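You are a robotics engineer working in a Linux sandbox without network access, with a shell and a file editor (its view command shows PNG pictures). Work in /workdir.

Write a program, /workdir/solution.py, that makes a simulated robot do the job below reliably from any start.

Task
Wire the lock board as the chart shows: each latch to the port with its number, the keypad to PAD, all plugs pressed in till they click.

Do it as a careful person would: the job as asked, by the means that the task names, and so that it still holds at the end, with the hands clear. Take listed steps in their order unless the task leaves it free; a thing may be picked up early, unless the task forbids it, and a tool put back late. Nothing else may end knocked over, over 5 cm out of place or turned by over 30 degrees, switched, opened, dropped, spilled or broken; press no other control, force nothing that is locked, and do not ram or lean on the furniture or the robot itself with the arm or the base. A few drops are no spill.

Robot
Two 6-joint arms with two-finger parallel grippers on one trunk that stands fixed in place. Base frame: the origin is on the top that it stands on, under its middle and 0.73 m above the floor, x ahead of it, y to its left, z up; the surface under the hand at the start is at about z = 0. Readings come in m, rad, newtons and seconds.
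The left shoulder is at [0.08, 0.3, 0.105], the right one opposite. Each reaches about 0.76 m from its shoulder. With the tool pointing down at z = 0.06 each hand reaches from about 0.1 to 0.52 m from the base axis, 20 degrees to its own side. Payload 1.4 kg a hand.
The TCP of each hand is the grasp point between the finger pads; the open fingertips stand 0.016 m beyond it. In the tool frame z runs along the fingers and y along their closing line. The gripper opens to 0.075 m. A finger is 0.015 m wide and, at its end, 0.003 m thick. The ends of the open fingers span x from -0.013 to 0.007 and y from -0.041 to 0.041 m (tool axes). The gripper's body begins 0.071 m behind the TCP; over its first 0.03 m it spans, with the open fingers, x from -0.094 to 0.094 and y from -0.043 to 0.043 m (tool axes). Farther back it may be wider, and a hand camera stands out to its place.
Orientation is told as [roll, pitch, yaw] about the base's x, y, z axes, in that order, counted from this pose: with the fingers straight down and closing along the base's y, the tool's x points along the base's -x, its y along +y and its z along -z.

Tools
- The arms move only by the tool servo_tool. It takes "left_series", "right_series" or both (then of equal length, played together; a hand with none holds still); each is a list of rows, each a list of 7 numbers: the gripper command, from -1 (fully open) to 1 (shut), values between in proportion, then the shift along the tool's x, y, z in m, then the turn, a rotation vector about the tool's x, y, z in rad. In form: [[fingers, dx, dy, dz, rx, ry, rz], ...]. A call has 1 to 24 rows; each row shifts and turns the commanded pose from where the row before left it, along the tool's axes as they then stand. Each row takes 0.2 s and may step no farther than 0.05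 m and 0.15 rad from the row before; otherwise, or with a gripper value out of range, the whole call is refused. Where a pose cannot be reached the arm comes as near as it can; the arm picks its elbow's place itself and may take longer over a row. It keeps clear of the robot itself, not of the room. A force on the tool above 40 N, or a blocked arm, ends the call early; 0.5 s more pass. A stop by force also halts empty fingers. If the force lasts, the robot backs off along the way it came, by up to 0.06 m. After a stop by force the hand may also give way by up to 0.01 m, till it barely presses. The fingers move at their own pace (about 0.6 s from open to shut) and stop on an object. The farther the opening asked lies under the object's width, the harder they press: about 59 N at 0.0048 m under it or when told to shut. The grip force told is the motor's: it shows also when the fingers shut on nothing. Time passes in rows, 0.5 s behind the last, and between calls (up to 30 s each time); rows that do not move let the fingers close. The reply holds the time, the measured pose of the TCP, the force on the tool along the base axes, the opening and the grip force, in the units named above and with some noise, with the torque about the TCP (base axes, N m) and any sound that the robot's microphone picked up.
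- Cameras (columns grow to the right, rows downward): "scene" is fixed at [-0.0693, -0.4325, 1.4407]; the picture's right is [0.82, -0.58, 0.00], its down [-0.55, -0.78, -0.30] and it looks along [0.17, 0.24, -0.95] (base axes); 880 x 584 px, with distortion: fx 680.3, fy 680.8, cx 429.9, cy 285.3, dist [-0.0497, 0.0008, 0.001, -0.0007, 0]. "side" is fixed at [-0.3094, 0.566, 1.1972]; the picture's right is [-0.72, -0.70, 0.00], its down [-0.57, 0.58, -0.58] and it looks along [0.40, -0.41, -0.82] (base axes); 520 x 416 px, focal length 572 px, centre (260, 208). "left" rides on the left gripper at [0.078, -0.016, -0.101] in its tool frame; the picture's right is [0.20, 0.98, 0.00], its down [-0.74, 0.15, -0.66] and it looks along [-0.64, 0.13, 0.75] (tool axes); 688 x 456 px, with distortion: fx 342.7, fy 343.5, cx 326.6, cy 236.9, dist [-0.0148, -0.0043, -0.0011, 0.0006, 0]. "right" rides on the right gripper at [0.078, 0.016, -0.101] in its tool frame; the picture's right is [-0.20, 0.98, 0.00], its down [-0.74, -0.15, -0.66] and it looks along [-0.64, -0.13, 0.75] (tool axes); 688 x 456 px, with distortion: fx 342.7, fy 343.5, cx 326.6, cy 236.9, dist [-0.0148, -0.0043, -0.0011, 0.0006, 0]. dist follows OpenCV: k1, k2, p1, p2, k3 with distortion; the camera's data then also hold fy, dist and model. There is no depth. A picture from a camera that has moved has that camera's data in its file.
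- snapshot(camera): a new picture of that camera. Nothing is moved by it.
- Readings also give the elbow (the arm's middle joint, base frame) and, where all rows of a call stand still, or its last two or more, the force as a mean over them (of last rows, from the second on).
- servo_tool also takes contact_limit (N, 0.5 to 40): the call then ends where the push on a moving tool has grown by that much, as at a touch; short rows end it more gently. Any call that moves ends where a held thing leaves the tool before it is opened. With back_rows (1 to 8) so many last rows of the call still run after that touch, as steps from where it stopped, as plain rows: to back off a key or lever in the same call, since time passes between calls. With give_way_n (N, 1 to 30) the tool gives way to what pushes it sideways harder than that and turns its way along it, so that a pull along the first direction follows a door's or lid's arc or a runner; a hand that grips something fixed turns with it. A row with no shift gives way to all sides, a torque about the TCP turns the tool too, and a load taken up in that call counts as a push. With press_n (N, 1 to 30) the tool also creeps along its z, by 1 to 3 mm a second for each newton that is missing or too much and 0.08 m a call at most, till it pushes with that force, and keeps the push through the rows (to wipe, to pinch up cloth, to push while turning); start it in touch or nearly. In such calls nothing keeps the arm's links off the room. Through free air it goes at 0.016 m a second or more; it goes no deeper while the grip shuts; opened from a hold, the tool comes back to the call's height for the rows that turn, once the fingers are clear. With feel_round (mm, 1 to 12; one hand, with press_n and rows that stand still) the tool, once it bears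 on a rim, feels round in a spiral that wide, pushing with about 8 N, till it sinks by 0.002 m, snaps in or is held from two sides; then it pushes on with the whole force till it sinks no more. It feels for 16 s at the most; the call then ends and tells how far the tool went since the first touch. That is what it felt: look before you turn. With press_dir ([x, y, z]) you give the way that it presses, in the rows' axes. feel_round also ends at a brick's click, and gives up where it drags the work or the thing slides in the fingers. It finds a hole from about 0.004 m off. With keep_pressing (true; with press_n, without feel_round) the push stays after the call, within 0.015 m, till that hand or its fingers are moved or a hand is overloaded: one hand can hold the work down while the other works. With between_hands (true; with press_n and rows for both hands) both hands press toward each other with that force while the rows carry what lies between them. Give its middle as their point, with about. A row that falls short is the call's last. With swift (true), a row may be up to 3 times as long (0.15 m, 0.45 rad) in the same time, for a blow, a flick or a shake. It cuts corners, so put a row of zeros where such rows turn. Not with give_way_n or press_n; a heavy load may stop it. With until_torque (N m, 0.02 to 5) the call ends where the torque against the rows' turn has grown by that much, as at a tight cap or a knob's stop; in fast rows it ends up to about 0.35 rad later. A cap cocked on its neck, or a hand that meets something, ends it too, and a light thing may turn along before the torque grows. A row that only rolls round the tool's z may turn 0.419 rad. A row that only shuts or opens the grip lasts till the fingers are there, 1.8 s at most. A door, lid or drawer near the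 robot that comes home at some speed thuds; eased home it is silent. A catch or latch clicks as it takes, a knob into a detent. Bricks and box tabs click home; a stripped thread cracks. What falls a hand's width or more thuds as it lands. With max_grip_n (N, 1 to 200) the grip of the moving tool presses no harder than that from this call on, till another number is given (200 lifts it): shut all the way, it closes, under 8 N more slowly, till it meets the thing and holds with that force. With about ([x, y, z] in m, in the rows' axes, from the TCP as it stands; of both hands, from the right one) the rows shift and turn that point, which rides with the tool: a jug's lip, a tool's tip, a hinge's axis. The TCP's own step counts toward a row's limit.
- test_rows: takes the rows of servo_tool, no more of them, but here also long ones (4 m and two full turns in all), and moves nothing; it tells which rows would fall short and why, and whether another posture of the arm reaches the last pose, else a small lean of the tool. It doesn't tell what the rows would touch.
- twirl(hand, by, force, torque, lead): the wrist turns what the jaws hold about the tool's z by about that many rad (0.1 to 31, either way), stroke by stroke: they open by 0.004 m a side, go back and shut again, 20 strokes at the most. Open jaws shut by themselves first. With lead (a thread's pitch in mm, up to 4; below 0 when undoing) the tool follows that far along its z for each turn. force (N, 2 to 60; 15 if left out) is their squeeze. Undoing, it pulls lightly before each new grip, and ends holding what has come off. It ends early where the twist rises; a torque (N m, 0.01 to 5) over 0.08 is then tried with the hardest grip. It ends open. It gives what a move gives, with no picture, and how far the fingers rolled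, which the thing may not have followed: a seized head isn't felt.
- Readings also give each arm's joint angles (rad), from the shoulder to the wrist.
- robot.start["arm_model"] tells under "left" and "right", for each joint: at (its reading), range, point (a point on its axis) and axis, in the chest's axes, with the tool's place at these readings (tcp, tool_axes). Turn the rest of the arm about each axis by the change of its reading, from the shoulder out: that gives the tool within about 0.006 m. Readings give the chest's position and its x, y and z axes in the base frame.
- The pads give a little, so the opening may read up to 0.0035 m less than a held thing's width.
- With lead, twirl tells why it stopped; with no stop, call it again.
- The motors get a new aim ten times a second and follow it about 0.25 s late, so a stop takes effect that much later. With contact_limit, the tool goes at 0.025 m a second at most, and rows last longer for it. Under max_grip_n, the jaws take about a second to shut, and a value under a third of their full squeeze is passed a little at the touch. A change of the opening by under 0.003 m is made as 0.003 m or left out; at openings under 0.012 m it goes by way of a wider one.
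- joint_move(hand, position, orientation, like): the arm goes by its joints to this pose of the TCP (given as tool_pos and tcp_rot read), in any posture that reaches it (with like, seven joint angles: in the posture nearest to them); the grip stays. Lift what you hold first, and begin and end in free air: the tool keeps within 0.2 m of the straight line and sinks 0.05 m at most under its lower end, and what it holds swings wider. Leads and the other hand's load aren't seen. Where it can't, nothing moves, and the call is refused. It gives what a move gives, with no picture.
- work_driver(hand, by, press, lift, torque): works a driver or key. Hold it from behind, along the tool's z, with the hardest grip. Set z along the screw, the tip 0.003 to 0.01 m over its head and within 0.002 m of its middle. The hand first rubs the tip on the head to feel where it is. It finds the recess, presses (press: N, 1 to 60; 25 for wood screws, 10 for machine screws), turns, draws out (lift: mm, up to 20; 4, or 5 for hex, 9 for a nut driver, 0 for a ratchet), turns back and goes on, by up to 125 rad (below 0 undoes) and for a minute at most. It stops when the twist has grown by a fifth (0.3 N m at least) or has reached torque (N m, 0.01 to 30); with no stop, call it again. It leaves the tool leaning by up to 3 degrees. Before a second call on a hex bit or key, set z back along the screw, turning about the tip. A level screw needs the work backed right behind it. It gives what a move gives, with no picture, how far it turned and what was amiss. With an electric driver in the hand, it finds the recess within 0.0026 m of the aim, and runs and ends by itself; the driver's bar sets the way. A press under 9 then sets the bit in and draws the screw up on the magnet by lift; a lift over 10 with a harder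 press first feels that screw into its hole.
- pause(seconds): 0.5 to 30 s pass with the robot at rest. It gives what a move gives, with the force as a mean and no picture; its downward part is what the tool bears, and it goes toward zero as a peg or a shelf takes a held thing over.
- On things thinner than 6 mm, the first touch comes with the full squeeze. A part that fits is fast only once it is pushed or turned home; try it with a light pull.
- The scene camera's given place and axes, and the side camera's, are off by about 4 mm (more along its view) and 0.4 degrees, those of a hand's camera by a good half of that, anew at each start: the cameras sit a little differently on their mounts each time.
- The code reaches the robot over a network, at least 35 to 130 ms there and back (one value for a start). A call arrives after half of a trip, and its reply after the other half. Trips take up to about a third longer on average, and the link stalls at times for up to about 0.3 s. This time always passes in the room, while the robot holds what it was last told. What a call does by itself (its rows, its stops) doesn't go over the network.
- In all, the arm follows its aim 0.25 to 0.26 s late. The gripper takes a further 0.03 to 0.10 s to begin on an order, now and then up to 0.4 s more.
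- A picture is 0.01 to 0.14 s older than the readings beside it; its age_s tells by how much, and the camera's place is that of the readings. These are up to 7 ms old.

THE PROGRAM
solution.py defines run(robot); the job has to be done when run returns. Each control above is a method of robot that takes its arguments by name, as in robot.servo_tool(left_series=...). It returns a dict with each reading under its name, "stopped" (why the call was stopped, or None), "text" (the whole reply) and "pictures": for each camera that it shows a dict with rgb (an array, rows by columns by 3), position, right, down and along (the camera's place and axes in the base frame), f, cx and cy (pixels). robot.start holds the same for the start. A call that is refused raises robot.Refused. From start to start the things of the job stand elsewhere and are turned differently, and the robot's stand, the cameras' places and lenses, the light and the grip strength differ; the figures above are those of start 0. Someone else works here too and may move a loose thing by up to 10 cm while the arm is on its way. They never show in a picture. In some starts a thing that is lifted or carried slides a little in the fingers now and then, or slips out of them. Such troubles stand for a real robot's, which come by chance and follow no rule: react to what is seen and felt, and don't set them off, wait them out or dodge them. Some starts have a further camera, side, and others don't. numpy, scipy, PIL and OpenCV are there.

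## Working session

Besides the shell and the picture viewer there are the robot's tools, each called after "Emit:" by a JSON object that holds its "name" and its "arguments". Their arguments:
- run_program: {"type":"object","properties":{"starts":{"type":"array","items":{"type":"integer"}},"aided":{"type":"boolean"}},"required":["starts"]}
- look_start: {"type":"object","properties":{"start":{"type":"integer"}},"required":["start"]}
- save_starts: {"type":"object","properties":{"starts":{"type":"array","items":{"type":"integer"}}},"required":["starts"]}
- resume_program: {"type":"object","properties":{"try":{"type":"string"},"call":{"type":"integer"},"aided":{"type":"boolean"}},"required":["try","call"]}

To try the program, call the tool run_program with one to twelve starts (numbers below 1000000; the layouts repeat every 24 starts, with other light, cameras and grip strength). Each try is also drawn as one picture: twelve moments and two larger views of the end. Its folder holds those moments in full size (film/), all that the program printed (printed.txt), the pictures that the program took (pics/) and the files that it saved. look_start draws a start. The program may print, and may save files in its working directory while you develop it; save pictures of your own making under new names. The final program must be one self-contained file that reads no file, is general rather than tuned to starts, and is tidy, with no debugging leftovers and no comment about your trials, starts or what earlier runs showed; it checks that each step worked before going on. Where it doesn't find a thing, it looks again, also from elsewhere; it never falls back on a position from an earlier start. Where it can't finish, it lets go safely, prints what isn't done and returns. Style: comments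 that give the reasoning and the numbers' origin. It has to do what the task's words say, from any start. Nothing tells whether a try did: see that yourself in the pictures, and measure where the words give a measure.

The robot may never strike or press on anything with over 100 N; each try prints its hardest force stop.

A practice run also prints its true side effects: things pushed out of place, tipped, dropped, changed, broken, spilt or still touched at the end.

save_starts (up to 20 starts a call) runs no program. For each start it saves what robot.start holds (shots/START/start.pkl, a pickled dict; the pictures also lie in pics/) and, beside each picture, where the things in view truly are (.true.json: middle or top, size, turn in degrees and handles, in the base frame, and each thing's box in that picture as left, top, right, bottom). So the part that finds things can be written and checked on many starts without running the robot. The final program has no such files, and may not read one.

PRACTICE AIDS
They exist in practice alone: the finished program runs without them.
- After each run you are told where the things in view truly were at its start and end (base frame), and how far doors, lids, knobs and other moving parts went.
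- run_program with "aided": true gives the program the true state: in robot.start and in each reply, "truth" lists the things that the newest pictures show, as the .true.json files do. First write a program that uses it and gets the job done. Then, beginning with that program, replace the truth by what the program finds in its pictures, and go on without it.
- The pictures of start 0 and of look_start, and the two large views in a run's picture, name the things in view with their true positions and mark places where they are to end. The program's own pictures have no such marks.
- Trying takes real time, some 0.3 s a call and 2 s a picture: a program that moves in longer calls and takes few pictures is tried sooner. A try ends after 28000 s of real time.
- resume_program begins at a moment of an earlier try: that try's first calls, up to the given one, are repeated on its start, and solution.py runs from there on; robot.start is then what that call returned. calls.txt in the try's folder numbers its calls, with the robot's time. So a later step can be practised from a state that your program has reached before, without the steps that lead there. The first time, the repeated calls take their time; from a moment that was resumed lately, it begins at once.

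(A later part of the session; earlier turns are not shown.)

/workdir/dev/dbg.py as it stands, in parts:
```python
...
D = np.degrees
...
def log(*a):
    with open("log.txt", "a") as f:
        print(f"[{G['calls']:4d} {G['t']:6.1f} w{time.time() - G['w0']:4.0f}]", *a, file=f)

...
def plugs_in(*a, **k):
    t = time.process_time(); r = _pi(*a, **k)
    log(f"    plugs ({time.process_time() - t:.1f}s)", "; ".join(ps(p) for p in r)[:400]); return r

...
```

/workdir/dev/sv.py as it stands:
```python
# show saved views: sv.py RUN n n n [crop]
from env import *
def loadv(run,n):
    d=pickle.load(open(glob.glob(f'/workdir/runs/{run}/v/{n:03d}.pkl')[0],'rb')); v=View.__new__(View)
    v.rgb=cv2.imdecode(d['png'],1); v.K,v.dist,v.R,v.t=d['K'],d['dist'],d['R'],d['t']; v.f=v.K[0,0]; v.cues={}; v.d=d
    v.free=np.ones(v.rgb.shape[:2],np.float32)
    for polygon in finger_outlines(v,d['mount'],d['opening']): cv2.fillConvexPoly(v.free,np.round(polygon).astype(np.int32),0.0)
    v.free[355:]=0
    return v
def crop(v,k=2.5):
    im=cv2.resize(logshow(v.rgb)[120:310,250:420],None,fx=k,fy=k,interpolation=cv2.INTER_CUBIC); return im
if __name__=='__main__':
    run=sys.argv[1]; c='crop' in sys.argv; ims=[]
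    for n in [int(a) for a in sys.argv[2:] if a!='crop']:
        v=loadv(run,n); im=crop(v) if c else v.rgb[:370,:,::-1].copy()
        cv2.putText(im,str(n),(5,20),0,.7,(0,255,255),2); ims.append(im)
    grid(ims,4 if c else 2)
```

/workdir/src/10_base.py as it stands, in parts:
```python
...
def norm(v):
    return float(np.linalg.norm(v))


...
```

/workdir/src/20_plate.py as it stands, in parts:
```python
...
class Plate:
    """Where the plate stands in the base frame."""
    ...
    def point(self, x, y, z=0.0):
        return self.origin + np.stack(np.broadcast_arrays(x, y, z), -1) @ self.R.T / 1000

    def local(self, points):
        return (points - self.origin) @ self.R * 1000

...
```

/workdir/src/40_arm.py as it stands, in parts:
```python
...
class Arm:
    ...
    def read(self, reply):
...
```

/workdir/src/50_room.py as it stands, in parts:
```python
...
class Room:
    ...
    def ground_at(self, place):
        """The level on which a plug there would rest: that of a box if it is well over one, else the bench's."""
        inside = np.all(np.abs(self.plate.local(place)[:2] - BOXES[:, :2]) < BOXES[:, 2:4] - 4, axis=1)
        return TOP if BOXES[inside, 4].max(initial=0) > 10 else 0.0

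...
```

View /workdir/dev/t.png

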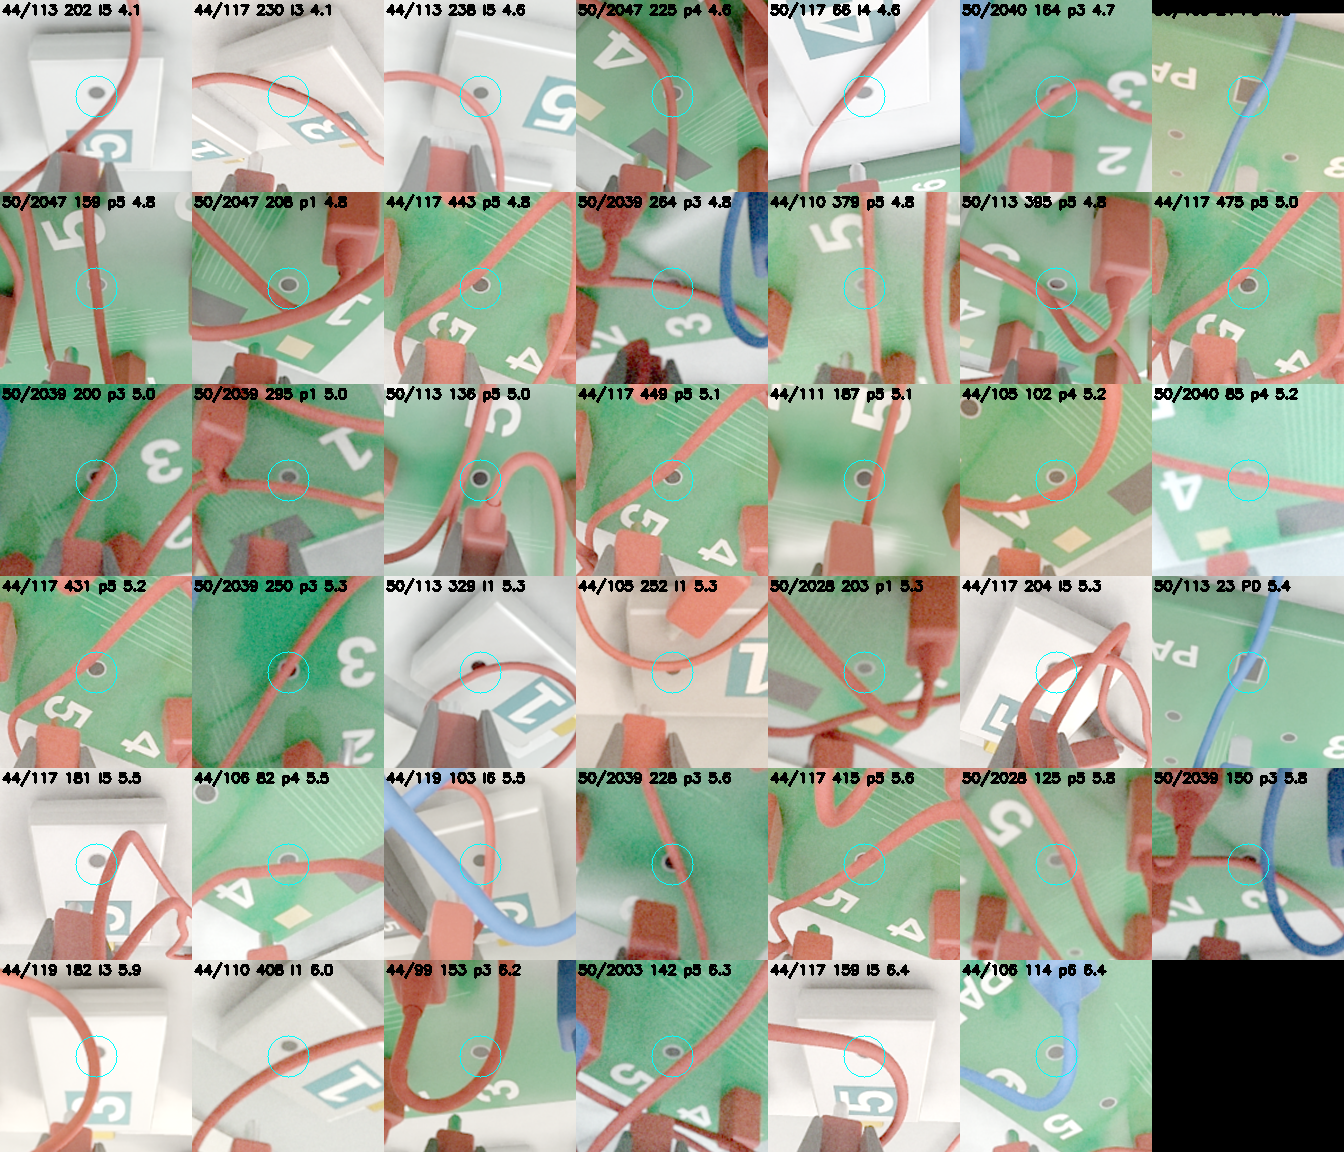

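```bash
cd /workdir; cat > dev/asheld.py <<'EOF'
import re,glob,sys
for f in sorted(sum([glob.glob(f'/workdir/runs/{a}*/log.txt') for a in sys.argv[1:]],[])):
    for b in re.split(r'(?m)^(?=.*=== CONNECT)',open(f).read())[1:]:
        if 'TURN' not in b: continue
        t=b[b.index('TURN'):]; t=re.split('INSERT|RECOVER',t)[0]
        steps=t.split(' bear ')
        if 'as it is held' in b or 'turned in the f' in b or 'sits badly' in b or len(steps)>6:
            s=f[14:27]+' '+b[1:5]+' '+re.search(r'TURN (.*) way',b)[1]+' :'
            for k,x in enumerate(steps):
                h=re.findall(r'held \(x(\S+) y\S+ z(\S+) a(-?\d+)( n)?\) q(\S+)',x)
                fo=re.match(r'\[([^\]]*)\]',x)
                if h: h=max(h,key=lambda h:float(h[4])); s+=(f" {max(abs(float(v)) for v in fo[1].split()):.1f}N" if fo else '')+f' [{h[2]} {float(h[0]):.0f},{float(h[1]):.0f}]'
            r=re.search(r'RECOVER.*Setback: (.*)',b)
            print(re.sub(' +',' ',s),'|',r[1][-14:] if r else 'ok')
EOF
python3 dev/asheld.py 050 044; for r in runs/050* runs/044*; do grep -m1 "LAYING" $r/log.txt | cut -c25-60 | tr '\n' ' '; grep -m1 "END b" $r/log.txt | cut -c25-80; done
```

```text
044_start105/ 421 (x0.5 y-0.0 z9.5 a76 n) -> 25 at [ -80.5 -202. 18. ] : [74 1,10] 4.0N [54 -2,12] 3.9N [48 -4,14] 4.2N [39 -9,16] | in the fingers
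044_start105/ 619 (x4.2 y0.1 z12.7 a66) -> 25 at [-35.5 202. 18. ] : [69 4,13] 4.0N [49 1,16] 4.2N [28 -8,19] | in the fingers
044_start105/ 657 (x1.6 y-0.1 z3.9 a69) -> 25 at [-80.5 202. 18. ] : [69 2,4] 4.0N [60 1,5] 4.6N [52 -0,6] 5.1N [45 -2,8] 5.2N [34 -5,9] 5.6N [23 -8,10] | in the fingers
044_start105/ 897 (x2.6 y-0.1 z6.9 a97) -> 25 at [ -4. 132. 18.] : [95 1,9] 3.8N [83 0,11] 3.9N [74 1,10] 4.1N [55 -1,11] 3.3N [52 -1,11] 3.4N [50 -2,12] 3.2N [47 -3,12] 4.5N [42 -4,13] | in the fingers
044_start105/ 992 (x12.8 y0.4 z9.1 a65) -> 25 at [-35.5 202. 18. ] : [61 13,8] 4.0N [41 12,10] | in the fingers
044_start105/ 1028 (x12.0 y-0.5 z11.1 a77) -> 25 at [ 44.5 202. 18. ] : [75 12,11] 4.0N [61 7,19] 4.4N [43 -1,27] | in the fingers
044_start105/ 1139 (x4.1 y-0.2 z8.7 a79 n) -> 25 at [ -0.5 202. 18. ] : [80 4,9] 4.0N [69 3,10] 4.4N [56 0,12] 5.3N [46 -2,13] 5.3N [40 -6,14] | in the fingers
044_start105/ 1237 (x-6.2 y-0.2 z14.6 a-59 n) -> 15 at [25. 70. 18.] : [-64 -6,14] 4.0N [-60 -6,14] | in the fingers
044_start105/ 1333 (x4.2 y0.4 z13.1 a70) -> 25 at [ 88. 180. 18.] : [66 5,12] 4.0N [55 2,14] 4.2N [46 1,16] 5.0N [35 -4,18] | in the fingers
044_start106/ 132 (x7.1 y0.2 z9.7 a81) -> 25 at [ -4. -132. 18.] : [112 8,4] | in the fingers
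044_start108/ 775 (x-6.0 y-0.0 z8.9 a-86 n) -> 5 at [-115.5 202. 18. ] : [-87 -6,10] 3.8N [-87 -6,10] 6.5N [-88 -7,10] 8.5N [-86 -6,9] 6.5N [-86 -6,9] 6.0N [-71 -2,14] 6.3N [-46 2,17] 5.5N [-11 8,16] 4.0N [9 12,14] | ok
044_start110/ 365 (x1.5 y-0.6 z12.3 a102) -> 25 at [ -4. 132. 18.] : [87 1,15] 3.7N [99 -6,17] | in the fingers
044_start110/ 1186 (x6.2 y0.1 z10.0 a87) -> 25 at [-80.5 202. 18. ] : [92 7,9] 4.0N [73 4,15] 4.0N [47 -3,22] |  as it is held
044_start110/ 1223 (x2.4 y-0.0 z8.6 a57 n) -> 15 at [-25. 70. 18.] : [60 3,9] 4.0N [52 1,10] 5.0N [46 -0,11] 5.7N [43 -1,12] 6.3N [42 -1,11] 6.9N [37 -2,12] 7.0N [28 -10,13] | ok
044_start110/ 1398 (x-5.5 y0.0 z13.2 a-68) -> 5 at [25. 70. 18.] : [-68 -6,13] 4.0N [-68 -6,14] 2.6N [-68 -6,14] 2.5N [-68 -6,14] 2.7N [-68 -6,14] 2.6N [-68 -6,14] 3.2N [-69 -6,14] 2.5N [-68 -6,14] 3.7N [-37 -2,17] 2.8N [-18 0,16] 3.6N [9 7,14] | ok
044_start111/ 269 (x4.3 y0.2 z7.4 a98) -> 25 at [ -4. 132. 18.] : [97 4,8] 3.8N [97 4,8] 4.8N [97 4,8] 5.1N [96 4,8] 5.6N [95 4,9] 6.0N [99 1,13] 5.4N [96 -1,15] 5.8N [91 -6,17] 4.0N [76 -8,16] 4.8N [68 -8,16] 5.6N [37 -13,14] | ok
044_start111/ 345 (x8.6 y0.2 z10.3 a82 n) -> 25 at [-80. -70. 18.] : [80 9,10] 4.0N [79 7,9] 3.5N [78 7,9] 2.9N [77 6,9] 2.2N [80 7,7] 1.9N [64 6,12] 1.7N [56 4,14] 2.5N [47 2,15] 4.0N [24 -4,17] | ok
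044_start113/ 369 (x-5.3 y-0.1 z10.9 a-75 n) -> 5 at [ 25. -70. 18.] : [-76 -5,11] 4.0N [-73 -5,12] 5.7N [-63 -3,13] 5.8N [-42 -0,15] 5.2N [-22 4,13] 5.0N [-11 6,14] 4.7N [3 8,13] | ok
044_start113/ 480 (x-1.9 y-0.1 z7.9 a83 n) -> 25 at [-80. -70. 18.] : [81 -2,8] 4.0N [75 -2,8] 4.8N [66 -4,9] 4.9N [60 -4,10] 5.9N [54 -5,10] 6.4N [45 -6,10] 6.2N [33 -8,12] | ok
044_start113/ 549 (x0.2 y-0.1 z8.8 a83) -> 25 at [-115.5 202. 18. ] : [82 0,9] 4.0N [61 -3,11] 3.3N [84 -5,11] 0.1N [116 -7,12] 0.9N [139 -4,8] 1.1N [139 -4,8] 1.8N [139 -4,8] 2.5N [140 -3,6] |  as it is held
044_start113/ 1161 (x5.9 y-0.0 z10.5 a91 n) -> 25 at [-115.5 202. 18. ] : [92 6,10] 4.0N [70 3,16] 3.6N [55 -4,23] |  as it is held
044_start115/ 349 (x1.6 y-0.0 z6.5 a90) -> 25 at [ -80.5 -202. 18. ] : [86 1,7] 4.0N [81 -0,8] 4.9N [78 -1,8] 6.1N [79 -2,8] 7.3N [76 -3,8] 8.0N [70 -4,7] 8.3N [52 -7,6] 7.1N [51 -8,6] 4.0N [49 -8,6] 4.4N [48 -8,6] 4.8N [49 -8,6] 5.3N [47 -8,6] 5.8N [49 -8,6] 6.3N [48 -8,6] 6.7N [47 -8,6] 3.8N [46 -8,6] 4.9N [47 -8,6] 5.8N [47 -8,6] 6.9N [46 -8,6] 8.0N [47 -8,6] 8.9N [47 -8,6] |  as it is held
044_start115/ 476 (x1.2 y-0.0 z8.5 a73) -> 25 at [ -0.5 -202. 18. ] : [72 1,9] 4.0N [69 0,10] 5.1N [68 -0,10] 6.6N [67 -0,10] 8.5N [67 -0,10] 4.0N [56 -1,11] 4.7N [49 -2,11] 5.2N [36 -4,12] 6.7N [29 -5,12] | ok
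044_start117/ 630 (x4.7 y0.3 z10.7 a-63 n) -> 5 at [-80. 70. 18.] : [-63 5,11] 4.0N [-57 6,10] 5.2N [-54 6,10] 6.3N [-45 9,9] 6.4N [-19 14,4] |  as it is held
044_start117/ 1198 (x-4.7 y0.0 z9.6 a-75 n) -> 5 at [-112. 132. 18.] : [-75 -5,10] 4.0N [-75 -5,10] 5.5N [-75 -5,10] 8.1N [-76 -5,10] 3.8N [-44 -1,12] 3.6N [-12 4,14] 2.8N [-1 5,14] | k into latch 5
044_start119/ 322 (x-1.3 y-0.3 z19.9 a60 n) -> 25 at [-80. -70. 18.] : [56 -2,22] |  as it is held
044_start99/l 333 (x-4.4 y-0.0 z9.3 a-77 n) -> 5 at [-25. -70. 18.] : [-77 -4,9] 4.0N [-78 -5,10] 5.9N [-72 -4,12] 7.0N [-62 -2,12] 7.2N [-39 3,14] 6.2N [-13 8,12] 4.8N [3 12,10] | ok
044_start99/l 603 (x-5.3 y-0.0 z13.3 a-65 n) -> 5 at [-25. 70. 18.] : [-66 -5,14] 4.0N [-66 -6,14] 4.6N [-66 -6,14] 4.5N [-69 -6,14] 4.3N [-69 -5,13] 3.9N [-69 -5,13] 4.7N [-69 -5,13] 4.6N [-69 -5,13] 4.0N [-50 -2,15] 4.9N [-8 4,17] | ok
050_start105/ 566 (x-8.2 y-0.3 z11.2 a-75) -> 5 at [-80. 70. 18.] : [-76 -9,12] 4.0N [-37 -3,17] 2.6N [-62 -4,14] 0.5N [-36 -1,17] 0.5N [-29 2,15] 2.1N [-15 5,14] 2.5N [7 9,12] | ok
050_start113/ 178 (x-1.9 y-0.0 z9.1 a86 n) -> 25 at [-25. -70. 18.] : [84 -2,9] 4.0N [83 -2,9] 5.5N [77 -2,10] 5.9N [60 -6,12] 5.5N [51 -6,10] 6.3N [43 -7,11] 5.7N [32 -8,12] | ok
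050_start113/ 487 (x-7.3 y0.0 z11.7 a-77 n) -> 5 at [-80. 70. 18.] : [-78 -8,12] 4.0N [-39 -2,17] 2.6N [-62 -2,14] 1.1N [-38 0,17] 0.2N [-14 3,11] 1.6N [-11 5,7] 1.6N [-6 6,5] 1.8N [-6 6,3] | ck into port 5
050_start113/ 617 (x6.7 y0.0 z8.9 a77) -> 25 at [-115.5 202. 18. ] : [79 7,9] 4.0N [47 4,13] 2.5N [71 4,8] 1.8N [105 3,5] 1.8N [115 -1,2] 2.2N [116 -2,2] 2.6N [116 -2,2] 2.6N [116 -2,2] |  as it is held
050_start113/ 749 (x2.3 y-0.1 z10.4 a75) -> 25 at [-115.5 202. 18. ] : [74 2,11] 4.0N [47 -2,14] 3.3N [68 -3,11] 1.1N [99 -4,11] 1.7N [124 -4,12] 1.1N [139 -2,8] 1.6N [139 -2,8] 2.9N [140 -1,6] |  as it is held
050_start113/ 809 (x-3.1 y0.1 z10.0 a93) -> 25 at [ -0.5 202. 18. ] : [93 -3,10] 4.0N [114 -5,12] 3.8N [127 -6,11] 2.6N [126 -6,11] 1.2N [126 -6,11] 1.9N [124 -6,11] 2.6N [124 -6,11] 1.9N [125 -6,11] |  as it is held
050_start113/ 874 (x-5.5 y-0.1 z7.6 a73) -> 15 at [-80. 70. 18.] : [72 -6,8] 4.0N [51 -8,8] 2.8N [79 -11,8] | in the fingers
050_start113/ 926 (x-1.4 y-0.1 z11.5 a73) -> 15 at [-32. 132. 18.] : [73 -1,12] 4.0N [72 -2,12] 4.8N [71 -2,12] 5.5N [67 -3,12] 5.9N [66 -3,12] 6.4N [63 -3,12] 6.8N [50 -5,12] 6.9N [44 -7,12] | ok
050_start113/ 999 (x0.3 y0.0 z12.4 a-64) -> 15 at [-25. 70. 18.] : [-64 0,13] 4.0N [-53 2,13] 4.4N [-84 3,10] 1.2N [-99 2,9] 1.1N [-107 2,8] 1.4N [-108 2,8] 1.8N [-108 2,9] 2.0N [-110 2,8] |  as it is held
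050_start113/ 1257 (x4.9 y-0.0 z9.5 a86) -> 25 at [ 44.5 202. 18. ] : [88 5,9] 4.0N [57 2,13] 2.7N [81 1,10] 1.0N [118 0,8] 1.0N [141 1,4] 1.5N [143 1,4] 2.2N [140 1,5] 2.3N [141 1,5] |  as it is held
050_start117/ 351 (x-2.7 y0.2 z9.8 a-75 n) -> 5 at [-25. -70. 18.] : [-75 -3,10] 4.0N [-67 -1,11] 4.9N [-56 0,10] 5.7N [-52 1,11] 6.9N [-29 6,11] 5.1N [-12 8,10] 4.3N [1 11,9] | ok
050_start2003 716 (x3.7 y0.0 z8.5 a95 n) -> 25 at [ 76. 132. 18.] : [95 4,8] 3.8N [88 4,8] 3.9N [63 3,9] 2.4N [67 1,12] 2.8N [61 -1,14] 3.3N [52 -2,14] 3.5N [48 -2,14] 3.6N [33 -5,15] | ok
050_start2028 315 (x3.3 y-0.3 z7.7 a86 n) -> 25 at [ -84. -132. 18.] : [83 2,9] 3.8N [76 2,9] 4.6N [69 1,10] 4.7N [61 3,8] 4.6N [54 -1,12] 4.8N [46 -3,13] 4.2N [35 -5,14] | ok
050_start2028 508 (x0.4 y0.5 z12.2 a-64 n) -> 15 at [-25. 70. 18.] : [-64 1,11] 4.0N [-54 2,11] 4.3N [-39 6,8] 4.3N [-34 8,7] |  as it is held
050_start2028 640 (x5.3 y0.2 z10.6 a85) -> 25 at [ 44.5 202. 18. ] : [86 6,10] 4.0N [59 2,15] 3.5N [74 3,12] 0.8N [99 1,10] 1.4N [98 2,10] 1.7N [122 0,8] 0.2N [140 1,6] 0.6N [139 0,6] |  as it is held
050_start2039 580 (x0.7 y0.1 z11.4 a-65) -> 5 at [25. 70. 18.] : [-65 1,11] 4.0N [-62 2,11] 5.3N [-62 2,10] 5.1N [-62 2,10] 5.7N [-62 2,10] 5.2N [-62 2,10] 4.9N [-62 2,10] 5.2N [-62 2,10] 4.0N [-62 2,11] 5.0N [-60 2,10] 6.1N [-54 2,12] 6.5N [-32 5,10] 6.4N [-23 7,8] 6.3N [-13 8,9] 6.7N [-5 8,8] | ok
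050_start2039 911 (x-0.2 y-0.1 z11.2 a54 n) -> 25 at [-25. 70. 18.] : [9 2,7] | in the fingers
050_start2045 305 (x-2.7 y-0.1 z9.7 a-75 n) -> 5 at [-25. -70. 18.] : [-75 -3,10] 4.0N [-71 -2,10] 5.0N [-62 -0,10] 5.3N [-49 1,12] 5.6N [-27 6,11] 4.3N [-11 8,9] 3.9N [-2 10,8] | ok
050_start2045 375 (x2.0 y-0.2 z3.2 a72) -> 25 at [25. 70. 18.] : [73 2,3] 4.0N [91 -0,1] 1.7N [101 -2,-0] 0.1N [103 -1,-1] 0.9N [103 -0,-2] 1.1N [104 -0,-2] 0.9N [104 0,-3] 0.9N [104 0,-3] |  as it is held
050_start2045 442 (x5.3 y-0.3 z9.3 a79) -> 25 at [ 25. -70. 18.] : [77 5,10] 4.0N [68 4,11] 3.7N [56 2,12] 3.9N [53 2,13] 4.3N [50 1,14] 4.6N [45 -3,17] 5.4N [37 -5,18] | ok
050_start2045 655 (x2.1 y-0.2 z7.7 a83 n) -> 25 at [ -0.5 202. 18. ] : [84 2,8] 4.0N [72 1,9] 4.1N [56 -1,11] 4.6N [47 -3,12] 4.6N [37 -7,14] | in the fingers
050_start2045 700 (x0.9 y-0.3 z5.5 a80 n) -> 25 at [ -0.5 202. 18. ] : [80 1,5] 4.0N [76 0,6] 4.6N [76 0,6] 5.2N [73 0,6] 5.5N [70 -0,7] 6.8N [52 -2,8] 6.3N [46 -4,10] 5.8N [43 -6,11] | ok
050_start2045 975 (x4.7 y-0.1 z16.4 a86 n) -> 25 at [ 44.5 202. 18. ] : [88 5,16] 4.0N [64 0,19] 3.5N [45 -4,21] |  as it is held
050_start2047 415 (x-0.6 y0.1 z10.6 a-53 n) -> 5 at [-104. -40. 18.] : [-53 -1,11] 4.0N [-28 2,14] 4.9N [-36 1,12] 2.9N [-36 0,14] 0.9N [-37 1,13] 2.7N [-24 3,11] 3.2N [-20 4,10] 4.0N [-0 6,10] | ok
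050_start2047 618 (x-1.7 y0.0 z10.7 a-64) -> 5 at [-25. 70. 18.] : [-64 -2,11] 4.0N [-64 -2,11] 6.1N [-63 -2,11] 6.2N [-61 -2,12] 7.7N [-37 2,13] 5.9N [-12 8,11] 4.5N [2 11,10] | ok
050_start2098 170 (x3.3 y-0.2 z5.4 a76) -> 25 at [ -4. -132. 18.] : [74 4,5] 4.0N [58 2,8] 3.7N [55 1,8] 4.3N [53 -0,9] 4.2N [51 -0,9] 4.5N [48 -2,11] 4.3N [45 -5,13] 5.5N [27 -10,15] | ok
YING [-160.   50.    2.] D b[-134.8   60.9    9.2] hd61 tl90 y0.0 q0.90
YING [-160.   50.    2.] D b[-157.2   43.1   12.9] hd130 tl90 y0.0 q0.95
YING [-160.   50.    2.] D b[-122.8   54.4    9.6] hd50 tl97 y0.1 q0.81
YING [-160.   50.    2.] D b[-143.8   70.6   12.1] hd63 tl90 y1.0 q0.92
YING [-220.   70.    2.] D b[-211.6   59.3    8.7] hd131 tl90 y0.0 q0.84
YING [-160.   50.    2.] D b[-164.1   58.4   10. ] hd69 tl91 y1.0 q0.93
YING [-160.   50.    2.] D b[-115.6  -38.4    9.9] hd75 tl89 y0.0 q0.91
YING [-140. -270.    2.] D b[-145.3 -250.4    7.9] hd-116 tl90 y1.0 q0.89
YING [-200.   10.    2.] D b[-196.1   -0.5    8. ] hd141 tl90 y0.0 q0.93
YING [-140. -270.    2.] D b[-166.6 -283.6    8.1] hd-90 tl89 y0.0 q0.93
YING [-160.   50.    2.] D b[-122.1   58.9    9.5] hd52 tl97 y0.1 q0.84
YING [-160.   50.    2.] D b[-178.7   24.1   10.1] hd156 tl90 y1.0 q0.88
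YING [-160.   50.    2.] D b[-133.8   84.    10. ] hd172 tl89 y0.0 q0.96
YING [-160.   50.    2.] D b[-151.6   91.7    9.5] hd72 tl91 y1.0 q0.90
YING [-260.  -30.    2.] D b[-253.8  -45.8    9. ] hd180 tl89 y1.0 q0.88
YING [-260. -190.    2.] D b[-282.  -158.8    9.2] hd-129 tl90 y0.0 q0.93
YING [-260. -190.    2.] D b[-244.6 -193.    10.1] hd-179 tl88 y0.0 q0.91
YING [-160.   50.    2.] D b[-64.5 116.   10.9] hd-131 tl85 y0.9 q0.95
YING [-260. -190.    2.] D b[-240.8 -183.9    8.2] hd176 tl89 y0.0 q0.84
YING [-160.   50.    2.] D b[-167.1   38.5   10.6] hd-177 tl90 y0.0 q0.95
YING [-160.   50.    2.] D b[-162.2  119.9    9.3] hd60 tl91 y0.0 q0.91
YING [-160.   50.    2.] D b[-153.2   72.    10.5] hd148 tl90 y0.0 q0.93
YING [-260. -190.    2.] D b[-242.  -186.2    9.3] hd176 tl89 y0.0 q0.88
YING [-160.   50.    2.] D b[-173.3   79.4   11.6] hd81 tl90 y1.0 q0.92
```

```bash
cd /workdir/dev; cat > t1.py <<'EOF'
from sv import *
for n in (57,59,60,62,70):
    v=loadv('050_start2029',n); o,yaw=v.d['plate']; pl=Plate(o[0],o[1],yaw); room=Room(pl,{})
    for up in (0,0.015,0.03,0.045):
        r=plugs_in(v,'blue',lambda p:norm(p-pl.point(-160,-100))<0.06,lambda p:room.ground_at(p)+up,0.012)
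        print(n,up,[(np.round(pl.local(p.place)+[0,0,18]).tolist(),round(p.quality,2),round(D(np.arccos(-p.nose[2])))) for p in r])
EOF
python3 t1.py
```

```text
57 0 []
57 0.015 [([-170.0, -94.0, 46.0], np.float64(0.41), 78)]
57 0.03 [([-182.0, -87.0, 56.0], np.float64(0.44), 90)]
57 0.045 []
59 0 [([-156.0, -99.0, 30.0], np.float64(0.49), 97), ([-136.0, -120.0, 13.0], np.float64(0.44), 106)]
59 0.015 [([-157.0, -94.0, 42.0], np.float64(0.47), 90), ([-135.0, -114.0, 28.0], np.float64(0.43), 113)]
59 0.03 [([-157.0, -87.0, 57.0], np.float64(0.5), 92), ([-137.0, -106.0, 44.0], np.float64(0.4), 116)]
59 0.045 [([-156.0, -79.0, 76.0], np.float64(0.42), 82)]
60 0 []
60 0.015 []
60 0.03 []
60 0.045 []
62 0 []
62 0.015 []
62 0.03 [([-156.0, -121.0, 57.0], np.float64(0.43), 90)]
62 0.045 []
70 0 [([-156.0, -100.0, 28.0], np.float64(0.51), 93), ([-136.0, -119.0, 13.0], np.float64(0.44), 108)]
70 0.015 [([-156.0, -94.0, 41.0], np.float64(0.51), 90)]
70 0.03 [([-155.0, -87.0, 61.0], np.float64(0.53), 74), ([-136.0, -107.0, 44.0], np.float64(0.4), 114)]
70 0.045 [([-156.0, -82.0, 72.0], np.float64(0.49), 90)]
```

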